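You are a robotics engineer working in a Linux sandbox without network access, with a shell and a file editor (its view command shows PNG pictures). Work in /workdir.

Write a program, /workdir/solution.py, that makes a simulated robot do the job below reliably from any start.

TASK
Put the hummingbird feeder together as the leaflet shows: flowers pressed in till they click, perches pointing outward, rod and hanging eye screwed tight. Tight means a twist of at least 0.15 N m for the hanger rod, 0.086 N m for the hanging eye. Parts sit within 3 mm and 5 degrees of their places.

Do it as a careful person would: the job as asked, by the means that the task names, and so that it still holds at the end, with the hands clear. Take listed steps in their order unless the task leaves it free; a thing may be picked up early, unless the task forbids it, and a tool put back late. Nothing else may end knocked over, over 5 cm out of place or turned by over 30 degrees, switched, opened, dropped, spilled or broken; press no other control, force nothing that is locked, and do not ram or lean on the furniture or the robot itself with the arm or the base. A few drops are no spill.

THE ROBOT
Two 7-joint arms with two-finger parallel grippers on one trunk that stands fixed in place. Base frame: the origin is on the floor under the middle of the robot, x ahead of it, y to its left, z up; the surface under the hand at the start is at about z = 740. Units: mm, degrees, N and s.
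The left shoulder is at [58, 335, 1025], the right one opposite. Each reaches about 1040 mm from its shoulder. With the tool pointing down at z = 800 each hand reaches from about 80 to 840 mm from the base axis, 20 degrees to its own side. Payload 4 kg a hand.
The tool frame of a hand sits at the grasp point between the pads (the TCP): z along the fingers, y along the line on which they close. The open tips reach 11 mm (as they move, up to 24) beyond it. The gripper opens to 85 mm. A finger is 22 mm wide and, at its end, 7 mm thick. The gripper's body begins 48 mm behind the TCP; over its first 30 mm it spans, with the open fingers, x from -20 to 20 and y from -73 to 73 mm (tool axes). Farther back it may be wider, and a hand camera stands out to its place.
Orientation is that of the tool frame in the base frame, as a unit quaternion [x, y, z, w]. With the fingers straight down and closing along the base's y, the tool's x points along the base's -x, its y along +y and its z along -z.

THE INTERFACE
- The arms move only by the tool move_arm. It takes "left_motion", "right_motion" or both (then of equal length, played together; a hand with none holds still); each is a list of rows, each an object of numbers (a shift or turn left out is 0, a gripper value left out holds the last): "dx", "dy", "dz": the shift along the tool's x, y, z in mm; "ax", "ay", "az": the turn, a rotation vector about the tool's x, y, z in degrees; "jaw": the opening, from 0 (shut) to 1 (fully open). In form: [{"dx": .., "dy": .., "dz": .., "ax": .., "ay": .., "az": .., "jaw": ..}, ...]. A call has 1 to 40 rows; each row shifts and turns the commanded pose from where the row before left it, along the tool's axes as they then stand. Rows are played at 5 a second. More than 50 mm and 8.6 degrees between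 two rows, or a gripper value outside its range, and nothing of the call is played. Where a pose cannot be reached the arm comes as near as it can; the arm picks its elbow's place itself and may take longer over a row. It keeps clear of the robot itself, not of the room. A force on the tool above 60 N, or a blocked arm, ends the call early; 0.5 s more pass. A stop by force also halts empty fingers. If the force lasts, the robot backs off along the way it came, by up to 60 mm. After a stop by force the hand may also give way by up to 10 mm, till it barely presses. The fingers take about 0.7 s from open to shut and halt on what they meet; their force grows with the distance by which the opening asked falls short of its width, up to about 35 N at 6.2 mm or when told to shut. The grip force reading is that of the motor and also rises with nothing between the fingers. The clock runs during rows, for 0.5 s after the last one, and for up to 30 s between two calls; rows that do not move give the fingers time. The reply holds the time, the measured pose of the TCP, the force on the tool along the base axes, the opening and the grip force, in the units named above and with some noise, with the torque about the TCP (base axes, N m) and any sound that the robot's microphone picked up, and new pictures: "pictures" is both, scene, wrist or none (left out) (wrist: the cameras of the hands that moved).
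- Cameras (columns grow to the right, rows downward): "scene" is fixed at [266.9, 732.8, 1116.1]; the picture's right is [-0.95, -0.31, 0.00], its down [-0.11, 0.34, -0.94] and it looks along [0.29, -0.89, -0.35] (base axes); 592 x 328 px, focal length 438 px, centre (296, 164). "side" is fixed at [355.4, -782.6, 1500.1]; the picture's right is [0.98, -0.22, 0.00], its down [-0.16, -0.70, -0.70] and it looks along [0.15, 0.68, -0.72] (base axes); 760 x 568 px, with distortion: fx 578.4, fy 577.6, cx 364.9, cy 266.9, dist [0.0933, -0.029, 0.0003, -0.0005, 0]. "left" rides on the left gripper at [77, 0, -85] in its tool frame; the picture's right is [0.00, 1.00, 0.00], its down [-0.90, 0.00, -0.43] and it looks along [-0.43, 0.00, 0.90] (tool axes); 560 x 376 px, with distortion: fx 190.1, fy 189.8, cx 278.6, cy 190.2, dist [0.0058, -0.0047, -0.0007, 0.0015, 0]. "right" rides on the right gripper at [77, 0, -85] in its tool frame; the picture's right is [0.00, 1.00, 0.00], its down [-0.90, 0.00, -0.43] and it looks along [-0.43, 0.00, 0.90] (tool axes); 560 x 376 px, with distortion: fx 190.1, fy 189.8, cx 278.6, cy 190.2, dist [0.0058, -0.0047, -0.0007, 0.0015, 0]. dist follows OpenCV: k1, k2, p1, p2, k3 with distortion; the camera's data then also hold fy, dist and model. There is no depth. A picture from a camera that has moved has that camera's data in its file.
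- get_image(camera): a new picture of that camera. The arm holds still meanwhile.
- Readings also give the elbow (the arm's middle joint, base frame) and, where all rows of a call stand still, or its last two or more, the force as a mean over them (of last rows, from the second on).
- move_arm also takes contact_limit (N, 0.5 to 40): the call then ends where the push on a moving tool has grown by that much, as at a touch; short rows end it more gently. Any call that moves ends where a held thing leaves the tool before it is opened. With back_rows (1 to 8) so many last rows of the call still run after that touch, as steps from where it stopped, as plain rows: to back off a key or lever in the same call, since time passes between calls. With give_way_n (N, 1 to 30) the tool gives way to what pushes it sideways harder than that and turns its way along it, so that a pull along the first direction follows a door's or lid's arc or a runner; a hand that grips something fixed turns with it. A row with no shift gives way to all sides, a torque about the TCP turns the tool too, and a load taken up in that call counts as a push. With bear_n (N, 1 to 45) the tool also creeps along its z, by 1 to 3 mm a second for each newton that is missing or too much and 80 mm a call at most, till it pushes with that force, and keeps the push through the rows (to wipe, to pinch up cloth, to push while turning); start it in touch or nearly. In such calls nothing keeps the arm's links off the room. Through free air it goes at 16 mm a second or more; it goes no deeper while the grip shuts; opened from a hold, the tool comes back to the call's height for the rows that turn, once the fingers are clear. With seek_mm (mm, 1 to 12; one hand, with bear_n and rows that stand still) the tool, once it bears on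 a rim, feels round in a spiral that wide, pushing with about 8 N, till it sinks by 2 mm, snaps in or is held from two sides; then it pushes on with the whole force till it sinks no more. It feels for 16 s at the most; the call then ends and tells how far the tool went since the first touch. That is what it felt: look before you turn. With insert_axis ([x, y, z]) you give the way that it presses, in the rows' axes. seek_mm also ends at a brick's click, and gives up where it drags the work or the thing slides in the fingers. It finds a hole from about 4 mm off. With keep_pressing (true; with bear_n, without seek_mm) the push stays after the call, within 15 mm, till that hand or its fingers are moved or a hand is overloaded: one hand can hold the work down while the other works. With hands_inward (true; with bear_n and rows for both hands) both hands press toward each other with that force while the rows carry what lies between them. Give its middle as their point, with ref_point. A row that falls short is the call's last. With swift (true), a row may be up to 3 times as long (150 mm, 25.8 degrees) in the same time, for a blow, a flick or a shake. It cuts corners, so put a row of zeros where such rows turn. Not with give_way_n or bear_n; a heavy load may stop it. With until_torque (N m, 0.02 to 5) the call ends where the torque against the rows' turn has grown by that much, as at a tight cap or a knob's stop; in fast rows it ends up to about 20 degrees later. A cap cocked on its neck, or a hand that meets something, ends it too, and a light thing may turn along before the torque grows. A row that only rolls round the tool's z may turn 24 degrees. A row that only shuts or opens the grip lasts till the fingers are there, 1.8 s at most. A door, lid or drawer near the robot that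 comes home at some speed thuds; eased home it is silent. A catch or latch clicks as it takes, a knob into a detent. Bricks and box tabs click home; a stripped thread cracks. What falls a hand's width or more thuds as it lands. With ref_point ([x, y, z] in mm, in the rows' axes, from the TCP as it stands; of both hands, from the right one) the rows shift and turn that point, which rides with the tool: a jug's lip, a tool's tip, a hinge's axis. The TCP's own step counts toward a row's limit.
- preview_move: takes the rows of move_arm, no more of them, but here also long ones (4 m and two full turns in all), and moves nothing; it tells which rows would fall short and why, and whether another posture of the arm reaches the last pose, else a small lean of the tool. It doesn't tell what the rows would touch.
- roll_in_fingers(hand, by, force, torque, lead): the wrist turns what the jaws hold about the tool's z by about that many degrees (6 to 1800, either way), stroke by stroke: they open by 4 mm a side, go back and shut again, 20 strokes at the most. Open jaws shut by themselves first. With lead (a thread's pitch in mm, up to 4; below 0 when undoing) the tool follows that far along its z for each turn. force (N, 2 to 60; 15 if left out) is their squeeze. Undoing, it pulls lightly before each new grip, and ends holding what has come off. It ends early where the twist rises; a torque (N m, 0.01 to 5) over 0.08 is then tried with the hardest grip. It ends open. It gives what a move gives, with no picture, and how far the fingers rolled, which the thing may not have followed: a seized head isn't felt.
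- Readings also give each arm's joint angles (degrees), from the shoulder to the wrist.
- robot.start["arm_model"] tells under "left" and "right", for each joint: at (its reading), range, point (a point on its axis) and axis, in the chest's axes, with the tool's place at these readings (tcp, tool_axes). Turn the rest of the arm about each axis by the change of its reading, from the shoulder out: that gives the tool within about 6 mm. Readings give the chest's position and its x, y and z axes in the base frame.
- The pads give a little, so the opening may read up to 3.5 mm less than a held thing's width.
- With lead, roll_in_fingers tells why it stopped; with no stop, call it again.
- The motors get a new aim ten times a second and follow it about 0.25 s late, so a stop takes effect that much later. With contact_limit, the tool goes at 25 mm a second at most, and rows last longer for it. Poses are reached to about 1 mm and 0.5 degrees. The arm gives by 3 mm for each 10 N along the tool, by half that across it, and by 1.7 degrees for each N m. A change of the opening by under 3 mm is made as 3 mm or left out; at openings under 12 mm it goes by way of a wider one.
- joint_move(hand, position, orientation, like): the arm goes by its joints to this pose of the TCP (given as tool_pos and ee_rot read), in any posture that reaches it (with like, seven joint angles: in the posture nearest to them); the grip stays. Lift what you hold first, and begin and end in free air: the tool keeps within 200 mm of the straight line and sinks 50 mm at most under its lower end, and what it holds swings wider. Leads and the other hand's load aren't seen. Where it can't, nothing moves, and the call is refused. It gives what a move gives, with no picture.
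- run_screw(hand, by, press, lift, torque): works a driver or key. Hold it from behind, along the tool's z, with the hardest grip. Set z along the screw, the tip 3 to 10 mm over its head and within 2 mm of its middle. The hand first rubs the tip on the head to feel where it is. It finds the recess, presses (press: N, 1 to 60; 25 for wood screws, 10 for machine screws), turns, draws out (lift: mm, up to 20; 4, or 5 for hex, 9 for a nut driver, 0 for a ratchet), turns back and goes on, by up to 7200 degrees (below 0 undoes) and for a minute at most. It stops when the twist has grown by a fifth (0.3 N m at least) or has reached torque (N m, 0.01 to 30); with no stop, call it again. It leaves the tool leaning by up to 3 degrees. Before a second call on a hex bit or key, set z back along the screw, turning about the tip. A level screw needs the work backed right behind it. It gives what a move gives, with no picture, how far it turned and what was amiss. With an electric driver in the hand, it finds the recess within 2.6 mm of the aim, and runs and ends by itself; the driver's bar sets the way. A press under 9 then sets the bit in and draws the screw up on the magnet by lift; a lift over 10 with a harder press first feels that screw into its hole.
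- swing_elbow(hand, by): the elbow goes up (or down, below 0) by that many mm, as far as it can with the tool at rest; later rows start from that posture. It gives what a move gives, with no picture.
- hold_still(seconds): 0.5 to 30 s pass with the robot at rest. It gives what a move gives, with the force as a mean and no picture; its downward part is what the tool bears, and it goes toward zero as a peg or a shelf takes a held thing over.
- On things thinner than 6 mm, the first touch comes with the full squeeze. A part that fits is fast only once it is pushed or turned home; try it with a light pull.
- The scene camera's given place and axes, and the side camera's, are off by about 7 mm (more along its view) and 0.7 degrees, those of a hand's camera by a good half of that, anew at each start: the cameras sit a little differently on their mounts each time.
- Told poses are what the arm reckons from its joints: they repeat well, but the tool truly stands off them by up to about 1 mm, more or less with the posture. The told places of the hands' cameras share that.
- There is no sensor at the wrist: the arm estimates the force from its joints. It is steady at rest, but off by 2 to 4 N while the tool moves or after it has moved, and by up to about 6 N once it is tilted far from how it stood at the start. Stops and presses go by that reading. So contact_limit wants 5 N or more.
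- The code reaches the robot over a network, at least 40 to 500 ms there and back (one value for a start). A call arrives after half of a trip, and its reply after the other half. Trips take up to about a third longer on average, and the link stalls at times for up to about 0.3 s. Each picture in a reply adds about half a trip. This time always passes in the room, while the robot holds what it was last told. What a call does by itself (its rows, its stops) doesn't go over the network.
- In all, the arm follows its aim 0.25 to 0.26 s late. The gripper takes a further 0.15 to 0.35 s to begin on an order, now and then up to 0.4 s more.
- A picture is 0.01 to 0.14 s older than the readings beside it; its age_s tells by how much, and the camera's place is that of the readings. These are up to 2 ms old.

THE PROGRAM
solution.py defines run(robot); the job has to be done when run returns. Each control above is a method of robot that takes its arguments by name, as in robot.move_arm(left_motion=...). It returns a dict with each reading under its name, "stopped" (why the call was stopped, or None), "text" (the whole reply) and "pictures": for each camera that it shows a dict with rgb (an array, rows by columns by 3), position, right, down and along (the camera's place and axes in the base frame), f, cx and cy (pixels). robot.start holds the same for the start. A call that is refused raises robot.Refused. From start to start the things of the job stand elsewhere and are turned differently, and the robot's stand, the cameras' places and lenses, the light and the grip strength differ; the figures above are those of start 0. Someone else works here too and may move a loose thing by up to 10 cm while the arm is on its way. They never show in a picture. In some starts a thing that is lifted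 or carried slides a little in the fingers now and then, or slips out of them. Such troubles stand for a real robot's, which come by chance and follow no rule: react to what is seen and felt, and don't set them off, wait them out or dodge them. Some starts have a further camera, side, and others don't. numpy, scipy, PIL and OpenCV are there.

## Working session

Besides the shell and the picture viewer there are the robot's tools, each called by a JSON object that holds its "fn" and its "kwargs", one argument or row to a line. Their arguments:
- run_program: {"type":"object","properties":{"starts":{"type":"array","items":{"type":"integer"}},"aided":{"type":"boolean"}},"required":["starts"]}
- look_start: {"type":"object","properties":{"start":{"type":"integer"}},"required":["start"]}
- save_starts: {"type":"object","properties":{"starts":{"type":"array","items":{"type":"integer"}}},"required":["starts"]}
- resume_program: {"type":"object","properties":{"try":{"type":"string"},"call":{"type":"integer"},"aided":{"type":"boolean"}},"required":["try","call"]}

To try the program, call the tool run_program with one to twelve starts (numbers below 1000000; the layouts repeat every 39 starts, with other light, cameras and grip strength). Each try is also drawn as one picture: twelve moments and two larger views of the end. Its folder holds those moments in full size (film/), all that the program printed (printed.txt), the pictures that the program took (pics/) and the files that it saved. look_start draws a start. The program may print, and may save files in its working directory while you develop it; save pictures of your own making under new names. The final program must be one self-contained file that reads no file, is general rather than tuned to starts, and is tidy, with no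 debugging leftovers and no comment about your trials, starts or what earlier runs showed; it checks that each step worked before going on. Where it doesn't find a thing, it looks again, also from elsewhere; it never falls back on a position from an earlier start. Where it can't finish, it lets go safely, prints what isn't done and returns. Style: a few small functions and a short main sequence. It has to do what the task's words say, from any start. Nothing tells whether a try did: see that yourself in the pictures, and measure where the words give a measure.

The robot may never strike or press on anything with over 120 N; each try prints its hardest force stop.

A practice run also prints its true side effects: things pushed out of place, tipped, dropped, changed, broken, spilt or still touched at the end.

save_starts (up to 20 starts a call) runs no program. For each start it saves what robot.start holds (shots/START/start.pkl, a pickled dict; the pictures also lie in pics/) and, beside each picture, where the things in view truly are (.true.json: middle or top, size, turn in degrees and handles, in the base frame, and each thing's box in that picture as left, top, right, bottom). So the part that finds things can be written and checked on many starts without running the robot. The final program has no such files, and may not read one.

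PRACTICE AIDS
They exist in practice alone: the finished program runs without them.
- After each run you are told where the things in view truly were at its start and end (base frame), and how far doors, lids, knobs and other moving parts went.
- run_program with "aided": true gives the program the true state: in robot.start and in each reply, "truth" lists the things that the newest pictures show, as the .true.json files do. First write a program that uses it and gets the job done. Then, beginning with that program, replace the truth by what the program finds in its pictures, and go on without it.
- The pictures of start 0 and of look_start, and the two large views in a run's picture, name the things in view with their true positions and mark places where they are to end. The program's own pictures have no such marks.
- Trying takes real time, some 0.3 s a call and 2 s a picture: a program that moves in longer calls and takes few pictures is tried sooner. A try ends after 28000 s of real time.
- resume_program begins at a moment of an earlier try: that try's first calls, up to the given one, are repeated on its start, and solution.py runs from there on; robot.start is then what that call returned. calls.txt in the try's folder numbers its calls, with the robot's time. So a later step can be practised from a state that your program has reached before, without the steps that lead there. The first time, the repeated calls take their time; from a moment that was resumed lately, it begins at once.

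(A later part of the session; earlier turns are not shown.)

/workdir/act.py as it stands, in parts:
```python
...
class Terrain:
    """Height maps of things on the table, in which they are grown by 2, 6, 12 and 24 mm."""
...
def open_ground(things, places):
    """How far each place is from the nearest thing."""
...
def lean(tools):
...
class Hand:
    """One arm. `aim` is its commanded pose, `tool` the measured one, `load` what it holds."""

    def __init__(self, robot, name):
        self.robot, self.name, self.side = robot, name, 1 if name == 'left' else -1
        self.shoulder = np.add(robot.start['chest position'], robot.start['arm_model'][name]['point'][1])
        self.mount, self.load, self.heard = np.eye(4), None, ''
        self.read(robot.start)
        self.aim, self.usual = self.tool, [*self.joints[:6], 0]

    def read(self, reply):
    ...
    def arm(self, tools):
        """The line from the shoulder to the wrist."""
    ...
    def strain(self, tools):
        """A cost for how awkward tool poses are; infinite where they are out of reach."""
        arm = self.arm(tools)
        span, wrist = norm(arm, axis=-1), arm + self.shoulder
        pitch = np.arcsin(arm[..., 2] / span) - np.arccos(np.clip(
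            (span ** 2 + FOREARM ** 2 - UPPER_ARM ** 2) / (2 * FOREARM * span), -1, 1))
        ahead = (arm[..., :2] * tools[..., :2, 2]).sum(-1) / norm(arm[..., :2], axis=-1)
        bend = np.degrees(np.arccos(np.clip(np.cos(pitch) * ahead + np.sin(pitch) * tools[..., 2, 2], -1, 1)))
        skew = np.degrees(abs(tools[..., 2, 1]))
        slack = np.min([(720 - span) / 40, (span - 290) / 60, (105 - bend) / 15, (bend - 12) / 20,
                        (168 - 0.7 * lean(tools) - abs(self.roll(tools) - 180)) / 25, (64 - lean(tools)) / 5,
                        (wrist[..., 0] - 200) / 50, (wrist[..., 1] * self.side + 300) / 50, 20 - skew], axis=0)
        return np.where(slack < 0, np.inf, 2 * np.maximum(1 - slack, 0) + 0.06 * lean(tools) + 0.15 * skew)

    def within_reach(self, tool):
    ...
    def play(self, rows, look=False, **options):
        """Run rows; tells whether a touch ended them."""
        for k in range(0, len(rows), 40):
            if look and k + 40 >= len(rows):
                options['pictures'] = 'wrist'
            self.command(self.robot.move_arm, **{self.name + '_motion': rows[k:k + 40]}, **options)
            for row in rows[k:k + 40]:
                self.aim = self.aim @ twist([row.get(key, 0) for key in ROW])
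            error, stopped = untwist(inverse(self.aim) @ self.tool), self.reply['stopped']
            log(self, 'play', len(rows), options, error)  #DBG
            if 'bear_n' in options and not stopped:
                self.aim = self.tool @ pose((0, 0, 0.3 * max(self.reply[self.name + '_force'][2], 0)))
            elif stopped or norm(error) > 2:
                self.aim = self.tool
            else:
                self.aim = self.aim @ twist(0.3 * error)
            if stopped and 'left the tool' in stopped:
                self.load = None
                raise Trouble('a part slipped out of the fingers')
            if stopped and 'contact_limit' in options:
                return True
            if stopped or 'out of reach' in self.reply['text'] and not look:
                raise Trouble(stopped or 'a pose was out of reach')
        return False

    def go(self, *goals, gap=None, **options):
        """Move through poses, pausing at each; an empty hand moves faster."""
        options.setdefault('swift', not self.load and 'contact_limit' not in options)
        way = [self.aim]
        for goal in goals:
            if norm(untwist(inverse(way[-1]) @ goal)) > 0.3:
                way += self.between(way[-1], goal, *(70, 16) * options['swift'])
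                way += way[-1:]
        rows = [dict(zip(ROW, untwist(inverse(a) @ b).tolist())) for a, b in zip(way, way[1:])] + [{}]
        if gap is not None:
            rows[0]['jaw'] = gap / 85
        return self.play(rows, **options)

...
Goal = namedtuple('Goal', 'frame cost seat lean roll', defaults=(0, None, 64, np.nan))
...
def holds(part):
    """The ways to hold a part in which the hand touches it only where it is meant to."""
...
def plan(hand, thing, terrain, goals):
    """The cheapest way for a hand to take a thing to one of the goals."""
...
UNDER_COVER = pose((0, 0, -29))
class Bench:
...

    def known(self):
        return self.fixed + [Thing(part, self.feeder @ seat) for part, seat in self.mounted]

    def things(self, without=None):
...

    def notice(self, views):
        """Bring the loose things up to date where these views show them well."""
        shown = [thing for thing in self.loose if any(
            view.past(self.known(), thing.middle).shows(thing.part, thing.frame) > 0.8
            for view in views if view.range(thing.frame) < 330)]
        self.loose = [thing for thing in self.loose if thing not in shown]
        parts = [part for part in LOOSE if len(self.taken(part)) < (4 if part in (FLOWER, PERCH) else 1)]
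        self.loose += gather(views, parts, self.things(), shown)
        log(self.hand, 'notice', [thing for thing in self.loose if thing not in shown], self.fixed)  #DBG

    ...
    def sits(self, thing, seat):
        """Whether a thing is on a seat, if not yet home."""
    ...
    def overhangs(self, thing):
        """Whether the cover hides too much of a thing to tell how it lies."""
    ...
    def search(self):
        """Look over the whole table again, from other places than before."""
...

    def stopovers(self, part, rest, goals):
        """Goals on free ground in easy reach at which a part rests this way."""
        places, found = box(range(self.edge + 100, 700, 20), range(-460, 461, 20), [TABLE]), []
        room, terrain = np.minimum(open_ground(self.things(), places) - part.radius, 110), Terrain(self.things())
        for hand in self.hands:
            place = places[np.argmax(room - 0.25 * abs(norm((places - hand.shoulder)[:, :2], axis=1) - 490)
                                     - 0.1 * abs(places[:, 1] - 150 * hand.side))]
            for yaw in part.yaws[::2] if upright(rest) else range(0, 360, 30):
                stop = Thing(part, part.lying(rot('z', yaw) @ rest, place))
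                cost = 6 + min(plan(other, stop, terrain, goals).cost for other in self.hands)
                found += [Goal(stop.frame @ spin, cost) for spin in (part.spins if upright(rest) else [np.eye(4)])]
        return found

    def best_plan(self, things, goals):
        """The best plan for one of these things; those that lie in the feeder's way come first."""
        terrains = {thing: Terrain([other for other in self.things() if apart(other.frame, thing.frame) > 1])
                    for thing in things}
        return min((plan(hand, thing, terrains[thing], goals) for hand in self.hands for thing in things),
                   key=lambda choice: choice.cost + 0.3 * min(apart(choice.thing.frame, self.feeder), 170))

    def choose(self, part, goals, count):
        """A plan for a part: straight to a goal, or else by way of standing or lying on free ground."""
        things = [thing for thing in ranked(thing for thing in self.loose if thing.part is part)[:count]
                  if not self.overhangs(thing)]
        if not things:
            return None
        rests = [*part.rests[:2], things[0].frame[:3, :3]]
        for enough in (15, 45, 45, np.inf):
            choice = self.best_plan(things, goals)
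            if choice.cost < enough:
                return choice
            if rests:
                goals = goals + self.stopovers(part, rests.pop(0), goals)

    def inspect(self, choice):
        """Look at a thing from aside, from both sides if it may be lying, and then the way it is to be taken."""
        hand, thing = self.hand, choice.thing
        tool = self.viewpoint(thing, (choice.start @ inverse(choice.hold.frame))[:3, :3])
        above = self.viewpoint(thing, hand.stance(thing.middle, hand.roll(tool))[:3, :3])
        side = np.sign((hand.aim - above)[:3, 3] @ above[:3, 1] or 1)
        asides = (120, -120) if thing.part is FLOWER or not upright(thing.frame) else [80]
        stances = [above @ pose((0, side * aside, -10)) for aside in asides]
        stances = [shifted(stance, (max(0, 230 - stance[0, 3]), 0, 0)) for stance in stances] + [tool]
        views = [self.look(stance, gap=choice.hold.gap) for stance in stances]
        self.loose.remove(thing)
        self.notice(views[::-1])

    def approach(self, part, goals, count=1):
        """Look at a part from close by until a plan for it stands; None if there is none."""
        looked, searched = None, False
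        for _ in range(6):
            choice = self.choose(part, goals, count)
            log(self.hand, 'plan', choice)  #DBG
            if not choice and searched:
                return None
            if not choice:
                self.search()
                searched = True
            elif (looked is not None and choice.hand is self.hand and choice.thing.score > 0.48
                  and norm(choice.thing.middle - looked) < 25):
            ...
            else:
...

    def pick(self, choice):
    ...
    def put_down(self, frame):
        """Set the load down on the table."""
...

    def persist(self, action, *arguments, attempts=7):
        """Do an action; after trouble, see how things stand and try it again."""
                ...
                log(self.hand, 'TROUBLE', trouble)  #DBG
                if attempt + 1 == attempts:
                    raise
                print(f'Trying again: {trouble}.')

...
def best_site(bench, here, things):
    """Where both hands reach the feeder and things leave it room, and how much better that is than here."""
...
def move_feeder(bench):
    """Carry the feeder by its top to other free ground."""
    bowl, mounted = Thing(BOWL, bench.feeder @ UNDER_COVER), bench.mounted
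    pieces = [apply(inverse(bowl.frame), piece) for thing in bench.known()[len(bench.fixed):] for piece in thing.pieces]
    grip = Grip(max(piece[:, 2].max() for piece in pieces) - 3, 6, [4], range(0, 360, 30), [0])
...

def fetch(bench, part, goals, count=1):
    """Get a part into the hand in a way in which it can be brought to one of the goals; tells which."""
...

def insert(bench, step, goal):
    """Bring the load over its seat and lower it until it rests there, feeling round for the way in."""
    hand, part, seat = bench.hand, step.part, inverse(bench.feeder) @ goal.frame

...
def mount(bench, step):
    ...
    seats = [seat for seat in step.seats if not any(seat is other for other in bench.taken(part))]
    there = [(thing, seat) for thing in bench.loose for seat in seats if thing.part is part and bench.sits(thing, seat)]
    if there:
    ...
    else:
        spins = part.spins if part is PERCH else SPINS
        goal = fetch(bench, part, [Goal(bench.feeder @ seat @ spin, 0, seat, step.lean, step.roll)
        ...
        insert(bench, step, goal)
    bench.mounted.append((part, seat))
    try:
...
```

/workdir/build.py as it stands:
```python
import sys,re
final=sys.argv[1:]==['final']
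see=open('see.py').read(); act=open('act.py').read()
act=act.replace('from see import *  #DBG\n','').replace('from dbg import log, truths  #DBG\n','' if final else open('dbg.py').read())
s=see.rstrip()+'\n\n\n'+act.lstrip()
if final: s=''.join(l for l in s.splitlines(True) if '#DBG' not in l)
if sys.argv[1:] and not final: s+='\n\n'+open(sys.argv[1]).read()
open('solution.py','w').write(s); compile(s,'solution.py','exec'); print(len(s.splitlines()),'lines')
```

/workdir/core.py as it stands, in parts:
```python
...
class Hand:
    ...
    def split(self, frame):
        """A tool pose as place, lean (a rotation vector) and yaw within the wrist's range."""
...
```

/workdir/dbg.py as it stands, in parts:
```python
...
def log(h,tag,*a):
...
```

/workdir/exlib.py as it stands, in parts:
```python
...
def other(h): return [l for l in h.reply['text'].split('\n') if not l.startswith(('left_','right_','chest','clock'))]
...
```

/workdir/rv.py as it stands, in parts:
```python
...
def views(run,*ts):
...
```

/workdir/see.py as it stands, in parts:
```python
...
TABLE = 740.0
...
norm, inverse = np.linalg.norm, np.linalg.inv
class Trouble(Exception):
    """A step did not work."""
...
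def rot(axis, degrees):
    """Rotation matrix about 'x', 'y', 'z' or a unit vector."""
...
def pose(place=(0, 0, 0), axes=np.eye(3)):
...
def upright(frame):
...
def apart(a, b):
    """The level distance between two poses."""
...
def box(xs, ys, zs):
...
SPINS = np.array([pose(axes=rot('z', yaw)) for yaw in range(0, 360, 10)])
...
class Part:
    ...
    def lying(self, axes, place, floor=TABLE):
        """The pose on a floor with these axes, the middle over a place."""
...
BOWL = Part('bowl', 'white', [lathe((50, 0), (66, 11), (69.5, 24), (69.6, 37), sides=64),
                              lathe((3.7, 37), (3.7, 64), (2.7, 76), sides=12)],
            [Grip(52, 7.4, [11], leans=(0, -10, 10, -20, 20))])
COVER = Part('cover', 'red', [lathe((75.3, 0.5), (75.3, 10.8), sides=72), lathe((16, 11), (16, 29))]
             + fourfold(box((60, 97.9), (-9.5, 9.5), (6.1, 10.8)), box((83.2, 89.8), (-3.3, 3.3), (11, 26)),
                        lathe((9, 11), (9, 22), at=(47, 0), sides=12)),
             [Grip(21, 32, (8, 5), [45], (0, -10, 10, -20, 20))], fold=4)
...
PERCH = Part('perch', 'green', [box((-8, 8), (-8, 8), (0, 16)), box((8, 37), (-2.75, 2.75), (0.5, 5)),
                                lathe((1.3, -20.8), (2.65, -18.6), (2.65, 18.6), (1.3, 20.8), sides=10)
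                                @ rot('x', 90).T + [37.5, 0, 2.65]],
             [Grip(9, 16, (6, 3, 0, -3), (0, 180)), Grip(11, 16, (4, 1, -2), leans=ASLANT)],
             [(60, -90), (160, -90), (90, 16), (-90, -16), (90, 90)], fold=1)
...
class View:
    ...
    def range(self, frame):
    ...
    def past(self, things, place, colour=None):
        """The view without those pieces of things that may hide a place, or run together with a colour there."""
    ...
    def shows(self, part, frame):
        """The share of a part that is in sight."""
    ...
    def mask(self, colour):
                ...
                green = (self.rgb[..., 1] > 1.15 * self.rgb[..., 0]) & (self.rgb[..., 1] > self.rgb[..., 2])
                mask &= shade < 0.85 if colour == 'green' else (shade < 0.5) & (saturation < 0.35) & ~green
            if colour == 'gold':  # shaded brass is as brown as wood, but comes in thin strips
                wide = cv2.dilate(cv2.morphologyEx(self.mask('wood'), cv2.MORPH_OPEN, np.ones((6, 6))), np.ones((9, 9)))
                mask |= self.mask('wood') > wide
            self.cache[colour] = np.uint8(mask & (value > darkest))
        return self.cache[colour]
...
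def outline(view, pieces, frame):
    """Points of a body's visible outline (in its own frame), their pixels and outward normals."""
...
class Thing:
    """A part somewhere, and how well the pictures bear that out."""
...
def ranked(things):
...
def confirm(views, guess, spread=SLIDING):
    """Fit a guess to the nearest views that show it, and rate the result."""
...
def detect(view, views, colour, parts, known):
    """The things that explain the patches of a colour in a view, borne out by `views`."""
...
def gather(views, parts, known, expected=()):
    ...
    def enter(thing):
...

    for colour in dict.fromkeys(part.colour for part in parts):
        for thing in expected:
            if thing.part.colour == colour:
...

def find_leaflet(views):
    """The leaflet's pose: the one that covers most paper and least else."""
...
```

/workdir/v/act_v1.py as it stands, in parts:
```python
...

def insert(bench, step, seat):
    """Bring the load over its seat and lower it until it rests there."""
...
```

```bash
cd /workdir && awk -F'[][|]' '$2>=489 && $2<=498' runs/027_start73/log.txt | grep -E 'play|joints' | cut -c1-260; python pv.py 027_start76 350 338; cat > t26.py <<'E'
import re,glob,numpy as np
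E=[]
for f in glob.glob('runs/027_*/log.txt')+glob.glob('runs/025_*/log.txt'):
    L=open(f).read().splitlines()
    for i,l in enumerate(L):
        if ' held ' in l[:25]:
            for m in L[i+1:i+4]:
                if ' play ' in m[:25] and 'contact' not in m and 'pictures' not in m:
                    e=np.array(re.search(r'\} \[(.*?)\]',m)[1].split(),float); E.append((round(np.hypot(*e[:2]),1),f[5:16],l.split('|')[0],l.split()[3],l.split()[-1])); break
E.sort(reverse=True); print(len(E),E[:14],np.percentile([e[0] for e in E],[50,90,97]))
E
python t26.py
```

```text
[489.5|1011] r play 1 {} [0.27 0.14 0.12 0.09 0.08 0.01] p=[ 755.1 -377.4  770. ] roll=119 gap=16.0 F=[0.0, -0.3, -0.1] Tz=0.07 q7=35.5  
[489.5|1011] r joints [-29.80; 77.90; -67.00; 52.90; 57.20; 67.20; 35.50] [411.00; -542.20; 1119.00]
[493.2|1017] r play 15 {'swift': False, 'pictures': 'wrist'} [ 0.17  0.26  0.46 -0.09 -0.2   0.38] p=[424.  -93.5 849.9] roll=125 gap=16.0 F=[-0.9, -1.3, -0.2] Tz=-0.1 q7=-1.6   TRUTH [([441.0, -88.0, 829.0], -10.0, 0)]
[494.9|1022] r play 3 {'swift': False} [-0.12 -0.34  0.28  0.01 -0.2  -0.09] p=[423.4 -94.2 828.2] roll=125 gap=16.0 F=[-0.6, -0.6, -0.5] Tz=-0.11 q7=-3.6   TRUTH [([441.0, -89.0, 807.0], -10.0, 0)]
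[496.6|1025] r play 3 {'contact_limit': 6, 'swift': False} [ 0.93  2.15 -2.65 -0.33 -0.    0.12] p=[425.9 -94.4 823.3] roll=125 gap=16.0 F=[-1.4, -1.1, 1.7] Tz=-0.14 q7=-4.1  stopped in row 3 (right hand): the force on the tool changed by as much as was asked;
[497.5|1027] r play 1 {'pictures': 'wrist'} [-0.07  0.02 -0.12 -0.   -0.    0.  ] p=[425.9 -94.5 823.4] roll=125 gap=16.0 F=[-1.3, -1.0, 2.1] Tz=-0.15 q7=-4.1   TRUTH [([443.0, -89.0, 802.0], -10.0, 0)]
[497.5|1027] r joints [-18.70; 54.70; -70.30; 115.30; 63.60; 45.30; -4.10] [379.10; -448.00; 1273.00]
['runs/027_start76/pics/158_right.png', 'runs/027_start76/pics/153_right.png']
252 [(np.float64(1.7), '027_start52', '[251.1', 'flower', '0.26'), (np.float64(1.4), '027_start54', '[245.9', 'flower', '0.23'), (np.float64(1.4), '025_start25', '[323.0', 'perch', '0.16'), (np.float64(1.2), '025_start38', '[702.3', 'eye', '0.11'), (np.float64(1.1), '027_start74', '[681.1', 'moat', '10.13'), (np.float64(1.1), '025_start32', '[459.6', 'perch', '15.05'), (np.float64(1.1), '025_start21', '[936.9', 'moat', '0.16'), (np.float64(1.0), '027_start75', '[754.4', 'moat', '0.16'), (np.float64(1.0), '027_start75', '[391.3', 'perch', '10.02'), (np.float64(1.0), '027_start74', '[734.3', 'eye', '0.26'), (np.float64(1.0), '027_start69', '[142.8', 'flower', '0.00'), (np.float64(1.0), '027_start57', '[85.5', 'cover', '0.00'), (np.float64(1.0), '027_start45', '[410.7', 'washer', '0.11'), (np.float64(1.0), '027_start45', '[190.6', 'flower', '0.11')] [0.5 0.8 1. ]
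```

View /workdir/v/m.png

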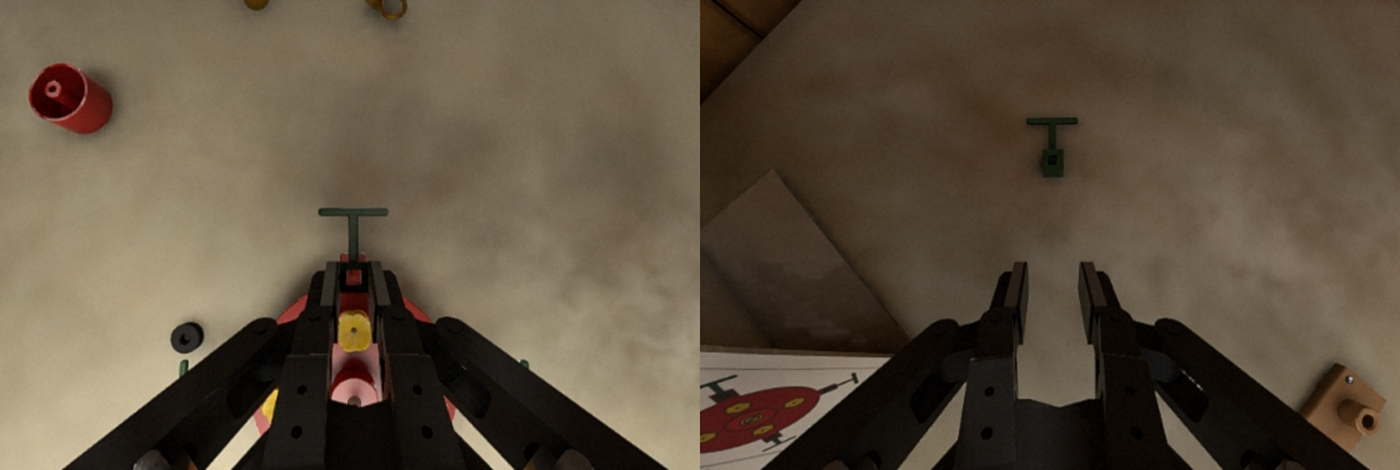

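```bash
cd /workdir && cat > t27.py <<'E'
from t20 import *
import glob
R=[]
for run in sorted(glob.glob('runs/027_*')):
    run=run[5:]; L=open(f'runs/{run}/log.txt').read().splitlines()
    for i,l in enumerate(L[:-1]):
        m=re.search(r'^\[([\d.]+)\|.* refit \[.*?\] (\S+) \[(.*?)\] (\S+) TRUE cover \[(.*?)\] y(\S+)',l)
        if m and (' held perch' in L[i+1] or ' TROUBLE' in L[i+1]):
            v=views(run,float(m[1]))[0]; xy=np.array(m[3].split(),float); F=pose((*xy,769),rot('z',float(m[4])))
            R.append((round(v.shows(COVER,F),2),len(outline(v,COVER.pieces,F)[0]),m[2],(xy-np.array(m[5].split(','),float)[:2]).round(1),round((float(m[4])-float(m[6])+45)%90-45,1),run,m[1],L[i+1].split()[-1]))
for r in sorted(R,key=lambda r:r[0])[:16]: print(*r)
E
python t27.py
```

```text
0.13 13 0.00 [-0.6  0.1] -0.3 027_start76 350.0 stood
0.24 89 1.00 [-0.1  0.1] 0.1 027_start76 416.7 10.00
0.36 134 1.00 [-0.1 -0.6] 0.0 027_start76 263.3 0.36
0.39 136 1.00 [ 0.3 -0.6] -0.2 027_start73 293.2 0.11
0.39 137 1.00 [-1.5  0.1] -0.5 027_start73 319.3 0.26
0.4 141 1.00 [ 0.  -0.1] 0.5 027_start74 370.0 0.23
0.41 142 1.00 [ 0.  -0.1] -0.2 027_start74 343.3 0.23
0.43 151 1.00 [-0.5 -0. ] 0.3 027_start69 368.9 0.26
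0.44 159 1.00 [ 0.6 -0.2] -0.1 027_start66 295.2 0.23
0.44 154 0.93 [-0.9 -0.2] -0.3 027_start69 346.0 0.11
0.44 163 0.99 [0.5 0.9] 0.3 027_start75 335.8 0.26
0.45 166 0.99 [0.1 0.9] -0.1 027_start75 310.2 0.16
0.46 184 0.92 [1.6 0.3] 0.4 027_start57 309.8 0.23
0.46 165 1.00 [ 0.3 -0. ] 0.4 027_start66 322.6 0.41
0.46 170 1.00 [0.4 0.2] 0.2 027_start66 350.0 0.16
0.48 191 1.00 [0.1 0.2] 0.3 027_start41 299.0 0.23
```

```bash
cd /workdir && python - <<'E'
s=open('see.py').read()
s=s.replace('''                mask &= shade < 0.85 if colour == 'green' else (shade < 0.5) & (saturation < 0.35) & ~green
''','''                mask &= shade < 0.85 if colour == 'green' else (shade < 0.5) & (saturation < 0.35) & ~green
            if colour == 'green':  # glare on it is bluish
                glare = (self.rgb[..., 1:] > self.rgb[..., :1] * (1.07, 1.14)).all(2)
                mask |= glare & (cv2.dilate(np.uint8(mask & green), np.ones((15, 15))) > 0)
''')
old=s[s.index("    for colour in dict.fromkeys(part.colour for part in parts):\n        for thing in expected"):s.index("def find_leaflet(")]
new='''    def scan(colour, sure):
        for view in views:
            for thing in detect(view, views, colour, parts, known + [thing for thing in things if thing.score > sure]):
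                enter(thing)

    for colour in dict.fromkeys(part.colour for part in parts):
        scan(colour, 0.8)
        for thing in expected:
            if thing.part.colour == colour:
                beside = known + [other for other in expected if other is not thing]
                enter(confirm([view.past(beside, thing.middle, colour) for view in views], thing))
        scan(colour, 0.5)  # beside what has been found
    return things


'''
s=s.replace(old,new)
open('see.py','w').write(s)

s=open('act.py').read()
s=s.replace('''        self.loose.remove(thing)
        self.notice(views[::-1])
''','''        self.notice(views[::-1], thing)
''')
s=s.replace('''    def notice(self, views):
        """Bring the loose things up to date where these views show them well."""
        shown = [thing for thing in self.loose if any(''','''    def notice(self, views, sought=None):
        """Bring the loose things up to date where these views show them well."""
        shown = [thing for thing in self.loose if thing is sought or any(''')
# shunning
s=s.replace('''    """One arm. `aim` is its commanded pose, `tool` the measured one, `load` what it holds."""''',
'''    """One arm. `aim` is its commanded pose, `tool` the measured one, `goal` where it was last sent,
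    `load` what it holds, and `shunned` the goals at which something went wrong."""''')
s=s.replace("self.mount, self.load, self.heard = np.eye(4), None, ''","self.mount, self.load, self.heard, self.shunned = np.eye(4), None, '', []")
s=s.replace("self.aim, self.usual = self.tool, [*self.joints[:6], 0]","self.aim, self.goal, self.usual = self.tool, self.tool, [*self.joints[:6], 0]")
s=s.replace('''        return np.where(slack < 0, np.inf, 2 * np.maximum(1 - slack, 0) + 0.06 * lean(tools) + 0.15 * skew)
''','''        failures = sum((norm((tools - bad)[..., :3, 3], axis=-1) < 80) & (abs(tools - bad)[..., :3, :3].max((-2, -1)) < 0.4)
                       for bad in self.shunned)
        cost = 2 * np.maximum(1 - slack, 0) + 0.06 * lean(tools) + 0.15 * skew + 7 * failures
        return np.where(slack < 0, np.inf, cost)
''')
s=s.replace("        way = [self.aim]\n        for goal in goals:","        way, self.goal = [self.aim], goals[-1]\n        for goal in goals:")
s=s.replace('''                self.load = None
                raise Trouble('a part slipped out of the fingers')''','''                self.load, self.goal = None, pose()
                raise Trouble('a part slipped out of the fingers')''')
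s=s.replace("def persist(self, action, *arguments, attempts=7):","def persist(self, action, *arguments, attempts=10):")
s=s.replace('''                if attempt + 1 == attempts:
''','''                self.hand.shunned.append(self.hand.goal)
                if attempt + 1 == attempts:
''')
old=s[s.index("    def stopovers("):s.index("    def best_plan(")]
new='''    def free_goals(self, part, rest, onward=None):
        """Goals on free ground in easy reach at which a part rests this way, to be taken `onward` from there."""
        places, found = box(range(self.edge + 100, 700, 20), range(-460, 461, 20), [TABLE]), []
        room, terrain = np.minimum(open_ground(self.things(), places) - part.radius, 110), Terrain(self.things())
        for hand in self.hands:
            place = places[np.argmax(room - 0.25 * abs(norm((places - hand.shoulder)[:, :2], axis=1) - 490)
                                     - 0.1 * abs(places[:, 1] - 150 * hand.side))]
            for yaw in part.yaws[::2] if upright(rest) else range(0, 360, 30):
                stop = Thing(part, part.lying(rot('z', yaw) @ rest, place))
                cost = 6 + min(plan(other, stop, terrain, onward).cost for other in self.hands) if onward else 0
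                found += [Goal(stop.frame @ spin, cost) for spin in (part.spins if upright(rest) else [np.eye(4)])]
        return found

'''
s=s.replace(old,new).replace("self.stopovers(part, rests.pop(0), goals)","self.free_goals(part, rests.pop(0), goals)")
old=s[s.index("    def choose("):s.index("        if not things:\n            return None")]
new='''    def choose(self, wanted, goals):
        """A plan for a wanted thing: straight to a goal, or else by way of standing or lying on free ground."""
        things = [thing for thing in wanted() if not self.overhangs(thing)]
'''
s=s.replace(old,new)
s=s.replace("rests = [*part.rests[:2], things[0].frame[:3, :3]]","rests = [*things[0].part.rests[:2], things[0].frame[:3, :3]]").replace("self.free_goals(part, rests.pop(0), goals)","self.free_goals(things[0].part, rests.pop(0), goals)")
s=s.replace('''    def approach(self, part, goals, count=1):
        """Look at a part from close by''','''    def approach(self, wanted, goals):
        """Look at a wanted thing from close by''').replace("choice = self.choose(part, goals, count)","choice = self.choose(wanted, goals)")
s=s.replace('''    def known(self):
        return self.fixed + [Thing(part, self.feeder @ seat) for part, seat in self.mounted]
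''','''    def built(self):
        return [Thing(part, self.feeder @ seat) for part, seat in self.mounted]

    def known(self):
        return self.fixed + self.built()

    def found(self, part):
        """The loose things that look like a part, the likeliest first."""
        return ranked(thing for thing in self.loose if thing.part is part)
''')
s=s.replace("bench.known()[len(bench.fixed):]","bench.built()")
old=s[s.index("def fetch("):s.index("def insert(")]
new='''def fetch(bench, wanted, goals):
    """Get one of the things that `wanted()` lists into the hand, so that it can be brought to one of the goals.
    Tells which goal, or None if there is no way."""
    for _ in range(6):
        choice = bench.approach(wanted, goals)
        if not choice:
            return None
        bench.pick(choice)
        bench.loose.remove(choice.thing)
        if any(choice.goal is goal for goal in goals):
            return choice.goal
        bench.put_down(choice.goal.frame)
    raise Trouble(f'the {choice.thing.part.name} would not stand up')


def move_loose(bench, thing, goals):
    """Move a loose thing to one of the goals on the table, if there is a way."""
    goal = fetch(bench, lambda: sorted(bench.found(thing.part), key=lambda now: apart(now.frame, thing.frame))[:1], goals)
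    if goal:
        bench.put_down(goal.frame)


def make_way(bench, part):
    """Move away what is nearest to a part that cannot be taken; the feeder may hide one that is not seen."""
    nearest = bench.built()[0]
    for stuck in bench.found(part)[:1]:
        others = bench.built() + [other for other in bench.loose if other.part is not part and other.score > 0.6]
        nearest = min(others, key=lambda other: open_ground([other], stuck.middle[None]))
    log(bench.hand, 'make way', bench.found(part), nearest)  #DBG
    if nearest in bench.loose:
        move_loose(bench, nearest, bench.free_goals(nearest.part, nearest.frame[:3, :3]))
    else:
        move_feeder(bench)


def site_bowl(bench):
    """Have the bowl stand where both hands reach it and the feeder has room."""
    for bowl in bench.found(BOWL)[:1]:
        goals, gain = best_site(bench, bowl.frame[:3, 3], bench.things(bowl))
        if gain > 15:
            move_loose(bench, bowl, goals)
    if not bench.found(BOWL):
        bench.search()
        raise Trouble('the bowl was not found')
    bowl = bench.found(BOWL)[0]
    bench.loose.remove(bowl)
    bench.feeder, bench.mounted = bowl.frame @ inverse(UNDER_COVER), [(BOWL, UNDER_COVER)]


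'''
s=s.replace(old,new)
s=s.replace('''def insert(bench, step, goal):''','''def insert(bench, step, seat):''').replace("hand, part, seat = bench.hand, step.part, inverse(bench.feeder) @ goal.frame","hand, part = bench.hand, step.part")
old=s[s.index("        spins = part.spins if part is PERCH else SPINS"):s.index("    bench.mounted.append((part, seat))")]
new='''        feeder, spins = bench.feeder, part.spins if part is PERCH else SPINS
        goal = fetch(bench, lambda: bench.found(part)[:len(seats)],
                     [Goal(feeder @ seat @ spin, 0, seat, step.lean, step.roll) for seat in seats for spin in spins])
        if not goal:
            make_way(bench, part)
            raise Trouble(f'found no way to take the {part.name}')
        seat, bench.hand.heard = goal.seat, ''
        insert(bench, step, inverse(feeder) @ goal.frame)
'''
s=s.replace(old,new)
s=s.replace("there = [(thing, seat) for thing in bench.loose for seat in seats if thing.part is part and bench.sits(thing, seat)]","there = [(thing, seat) for thing in bench.found(part) for seat in seats if bench.sits(thing, seat)]")
open('act.py','w').write(s)
E
python t24.py 027_start73 760,-371,748 green 331.9 333.8 ; python t24.py 027_start73 760,-371,748 green 516.5 518.4; python t24.py 027_start73 760,-371,748 green 359 361.6 364.1 366.9 369.8 372.6; python build.py; python -m pyflakes solution.py 2>/dev/null | head
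```

```text
[perch[ 760.3 -371.4  740. ] y-38 t0 s0.73]
['perch[ 760.3 -371.4  740. ] y-38 t0 s0.73']
['perch[ 765.6 -365.2  750. ] y140 t90 s0.13']
[perch[ 762.3 -371.5  740. ] y-38 t0 s0.84]
['perch[ 762.3 -371.5  740. ] y-38 t0 s0.84']
['perch[ 787.2 -403.1  750. ] y51 t90 s0.15', 'perch[ 759.2 -379.6  750. ] y-27 t90 s0.24']
[perch[ 760.7 -370.8  740. ] y-38 t0 s0.83]
[]
['perch[ 760.7 -370.8  740. ] y-38 t0 s0.83']
1515 lines
```

View /workdir/v/m.png

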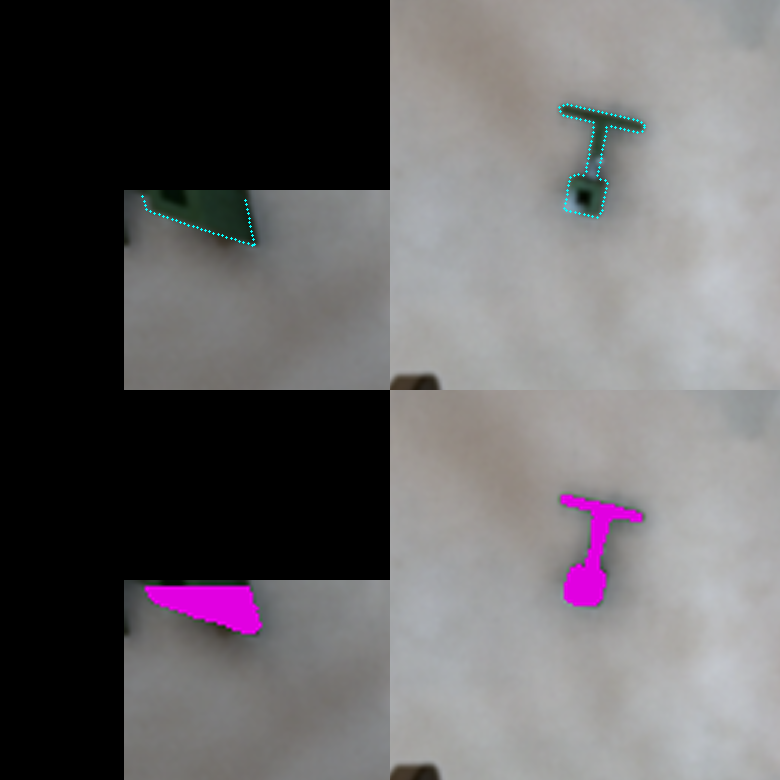

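```bash
cd /workdir && ls && wc -l see.py act.py solution.py && cat build.py
```

```text
P.json
P2.json
P3.json
__pycache__
act.py
build.py
core.py
d17.py
dbg.py
dev.py
dry.py
ds.py
ex1.py
ex2.py
ex3.py
ex4.py
ex5.py
ex6.py
ex7.py
ex8.py
ex9.py
exlib.py
lib0.py
lv.py
lv2.py
m1.py
m2.py
m3.py
mkres.py
mont.py
pics
pv.py
rf.py
rf1.py
rf2.py
rf3.py
runs
rv.py
see.py
shots
sl.py
solution.py
start0
sv.py
t1.py
t10.py
t11.py
t12.py
t13.py
t14.py
t15.py
t16.py
t17.py
t18.py
t19.py
t2.py
t20.py
t21.py
t22.py
t23.py
t24.py
t25.py
t26.py
t27.py
t3.py
t4.py
t5.py
t6.py
t7.py
t8.py
t9.py
tab.py
v
x1.py
x2.py
x3.py
x3f.py
x4.py
x5.py
x6.py
xlib.py
   587 see.py
   900 act.py
  1515 solution.py
  3002 total
import sys,re
final=sys.argv[1:]==['final']
see=open('see.py').read(); act=open('act.py').read()
act=act.replace('from see import *  #DBG\n','').replace('from dbg import log, truths  #DBG\n','' if final else open('dbg.py').read())
s=see.rstrip()+'\n\n\n'+act.lstrip()
if final: s=''.join(l for l in s.splitlines(True) if '#DBG' not in l)
if sys.argv[1:] and not final: s+='\n\n'+open(sys.argv[1]).read()
open('solution.py','w').write(s); compile(s,'solution.py','exec'); print(len(s.splitlines()),'lines')
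```

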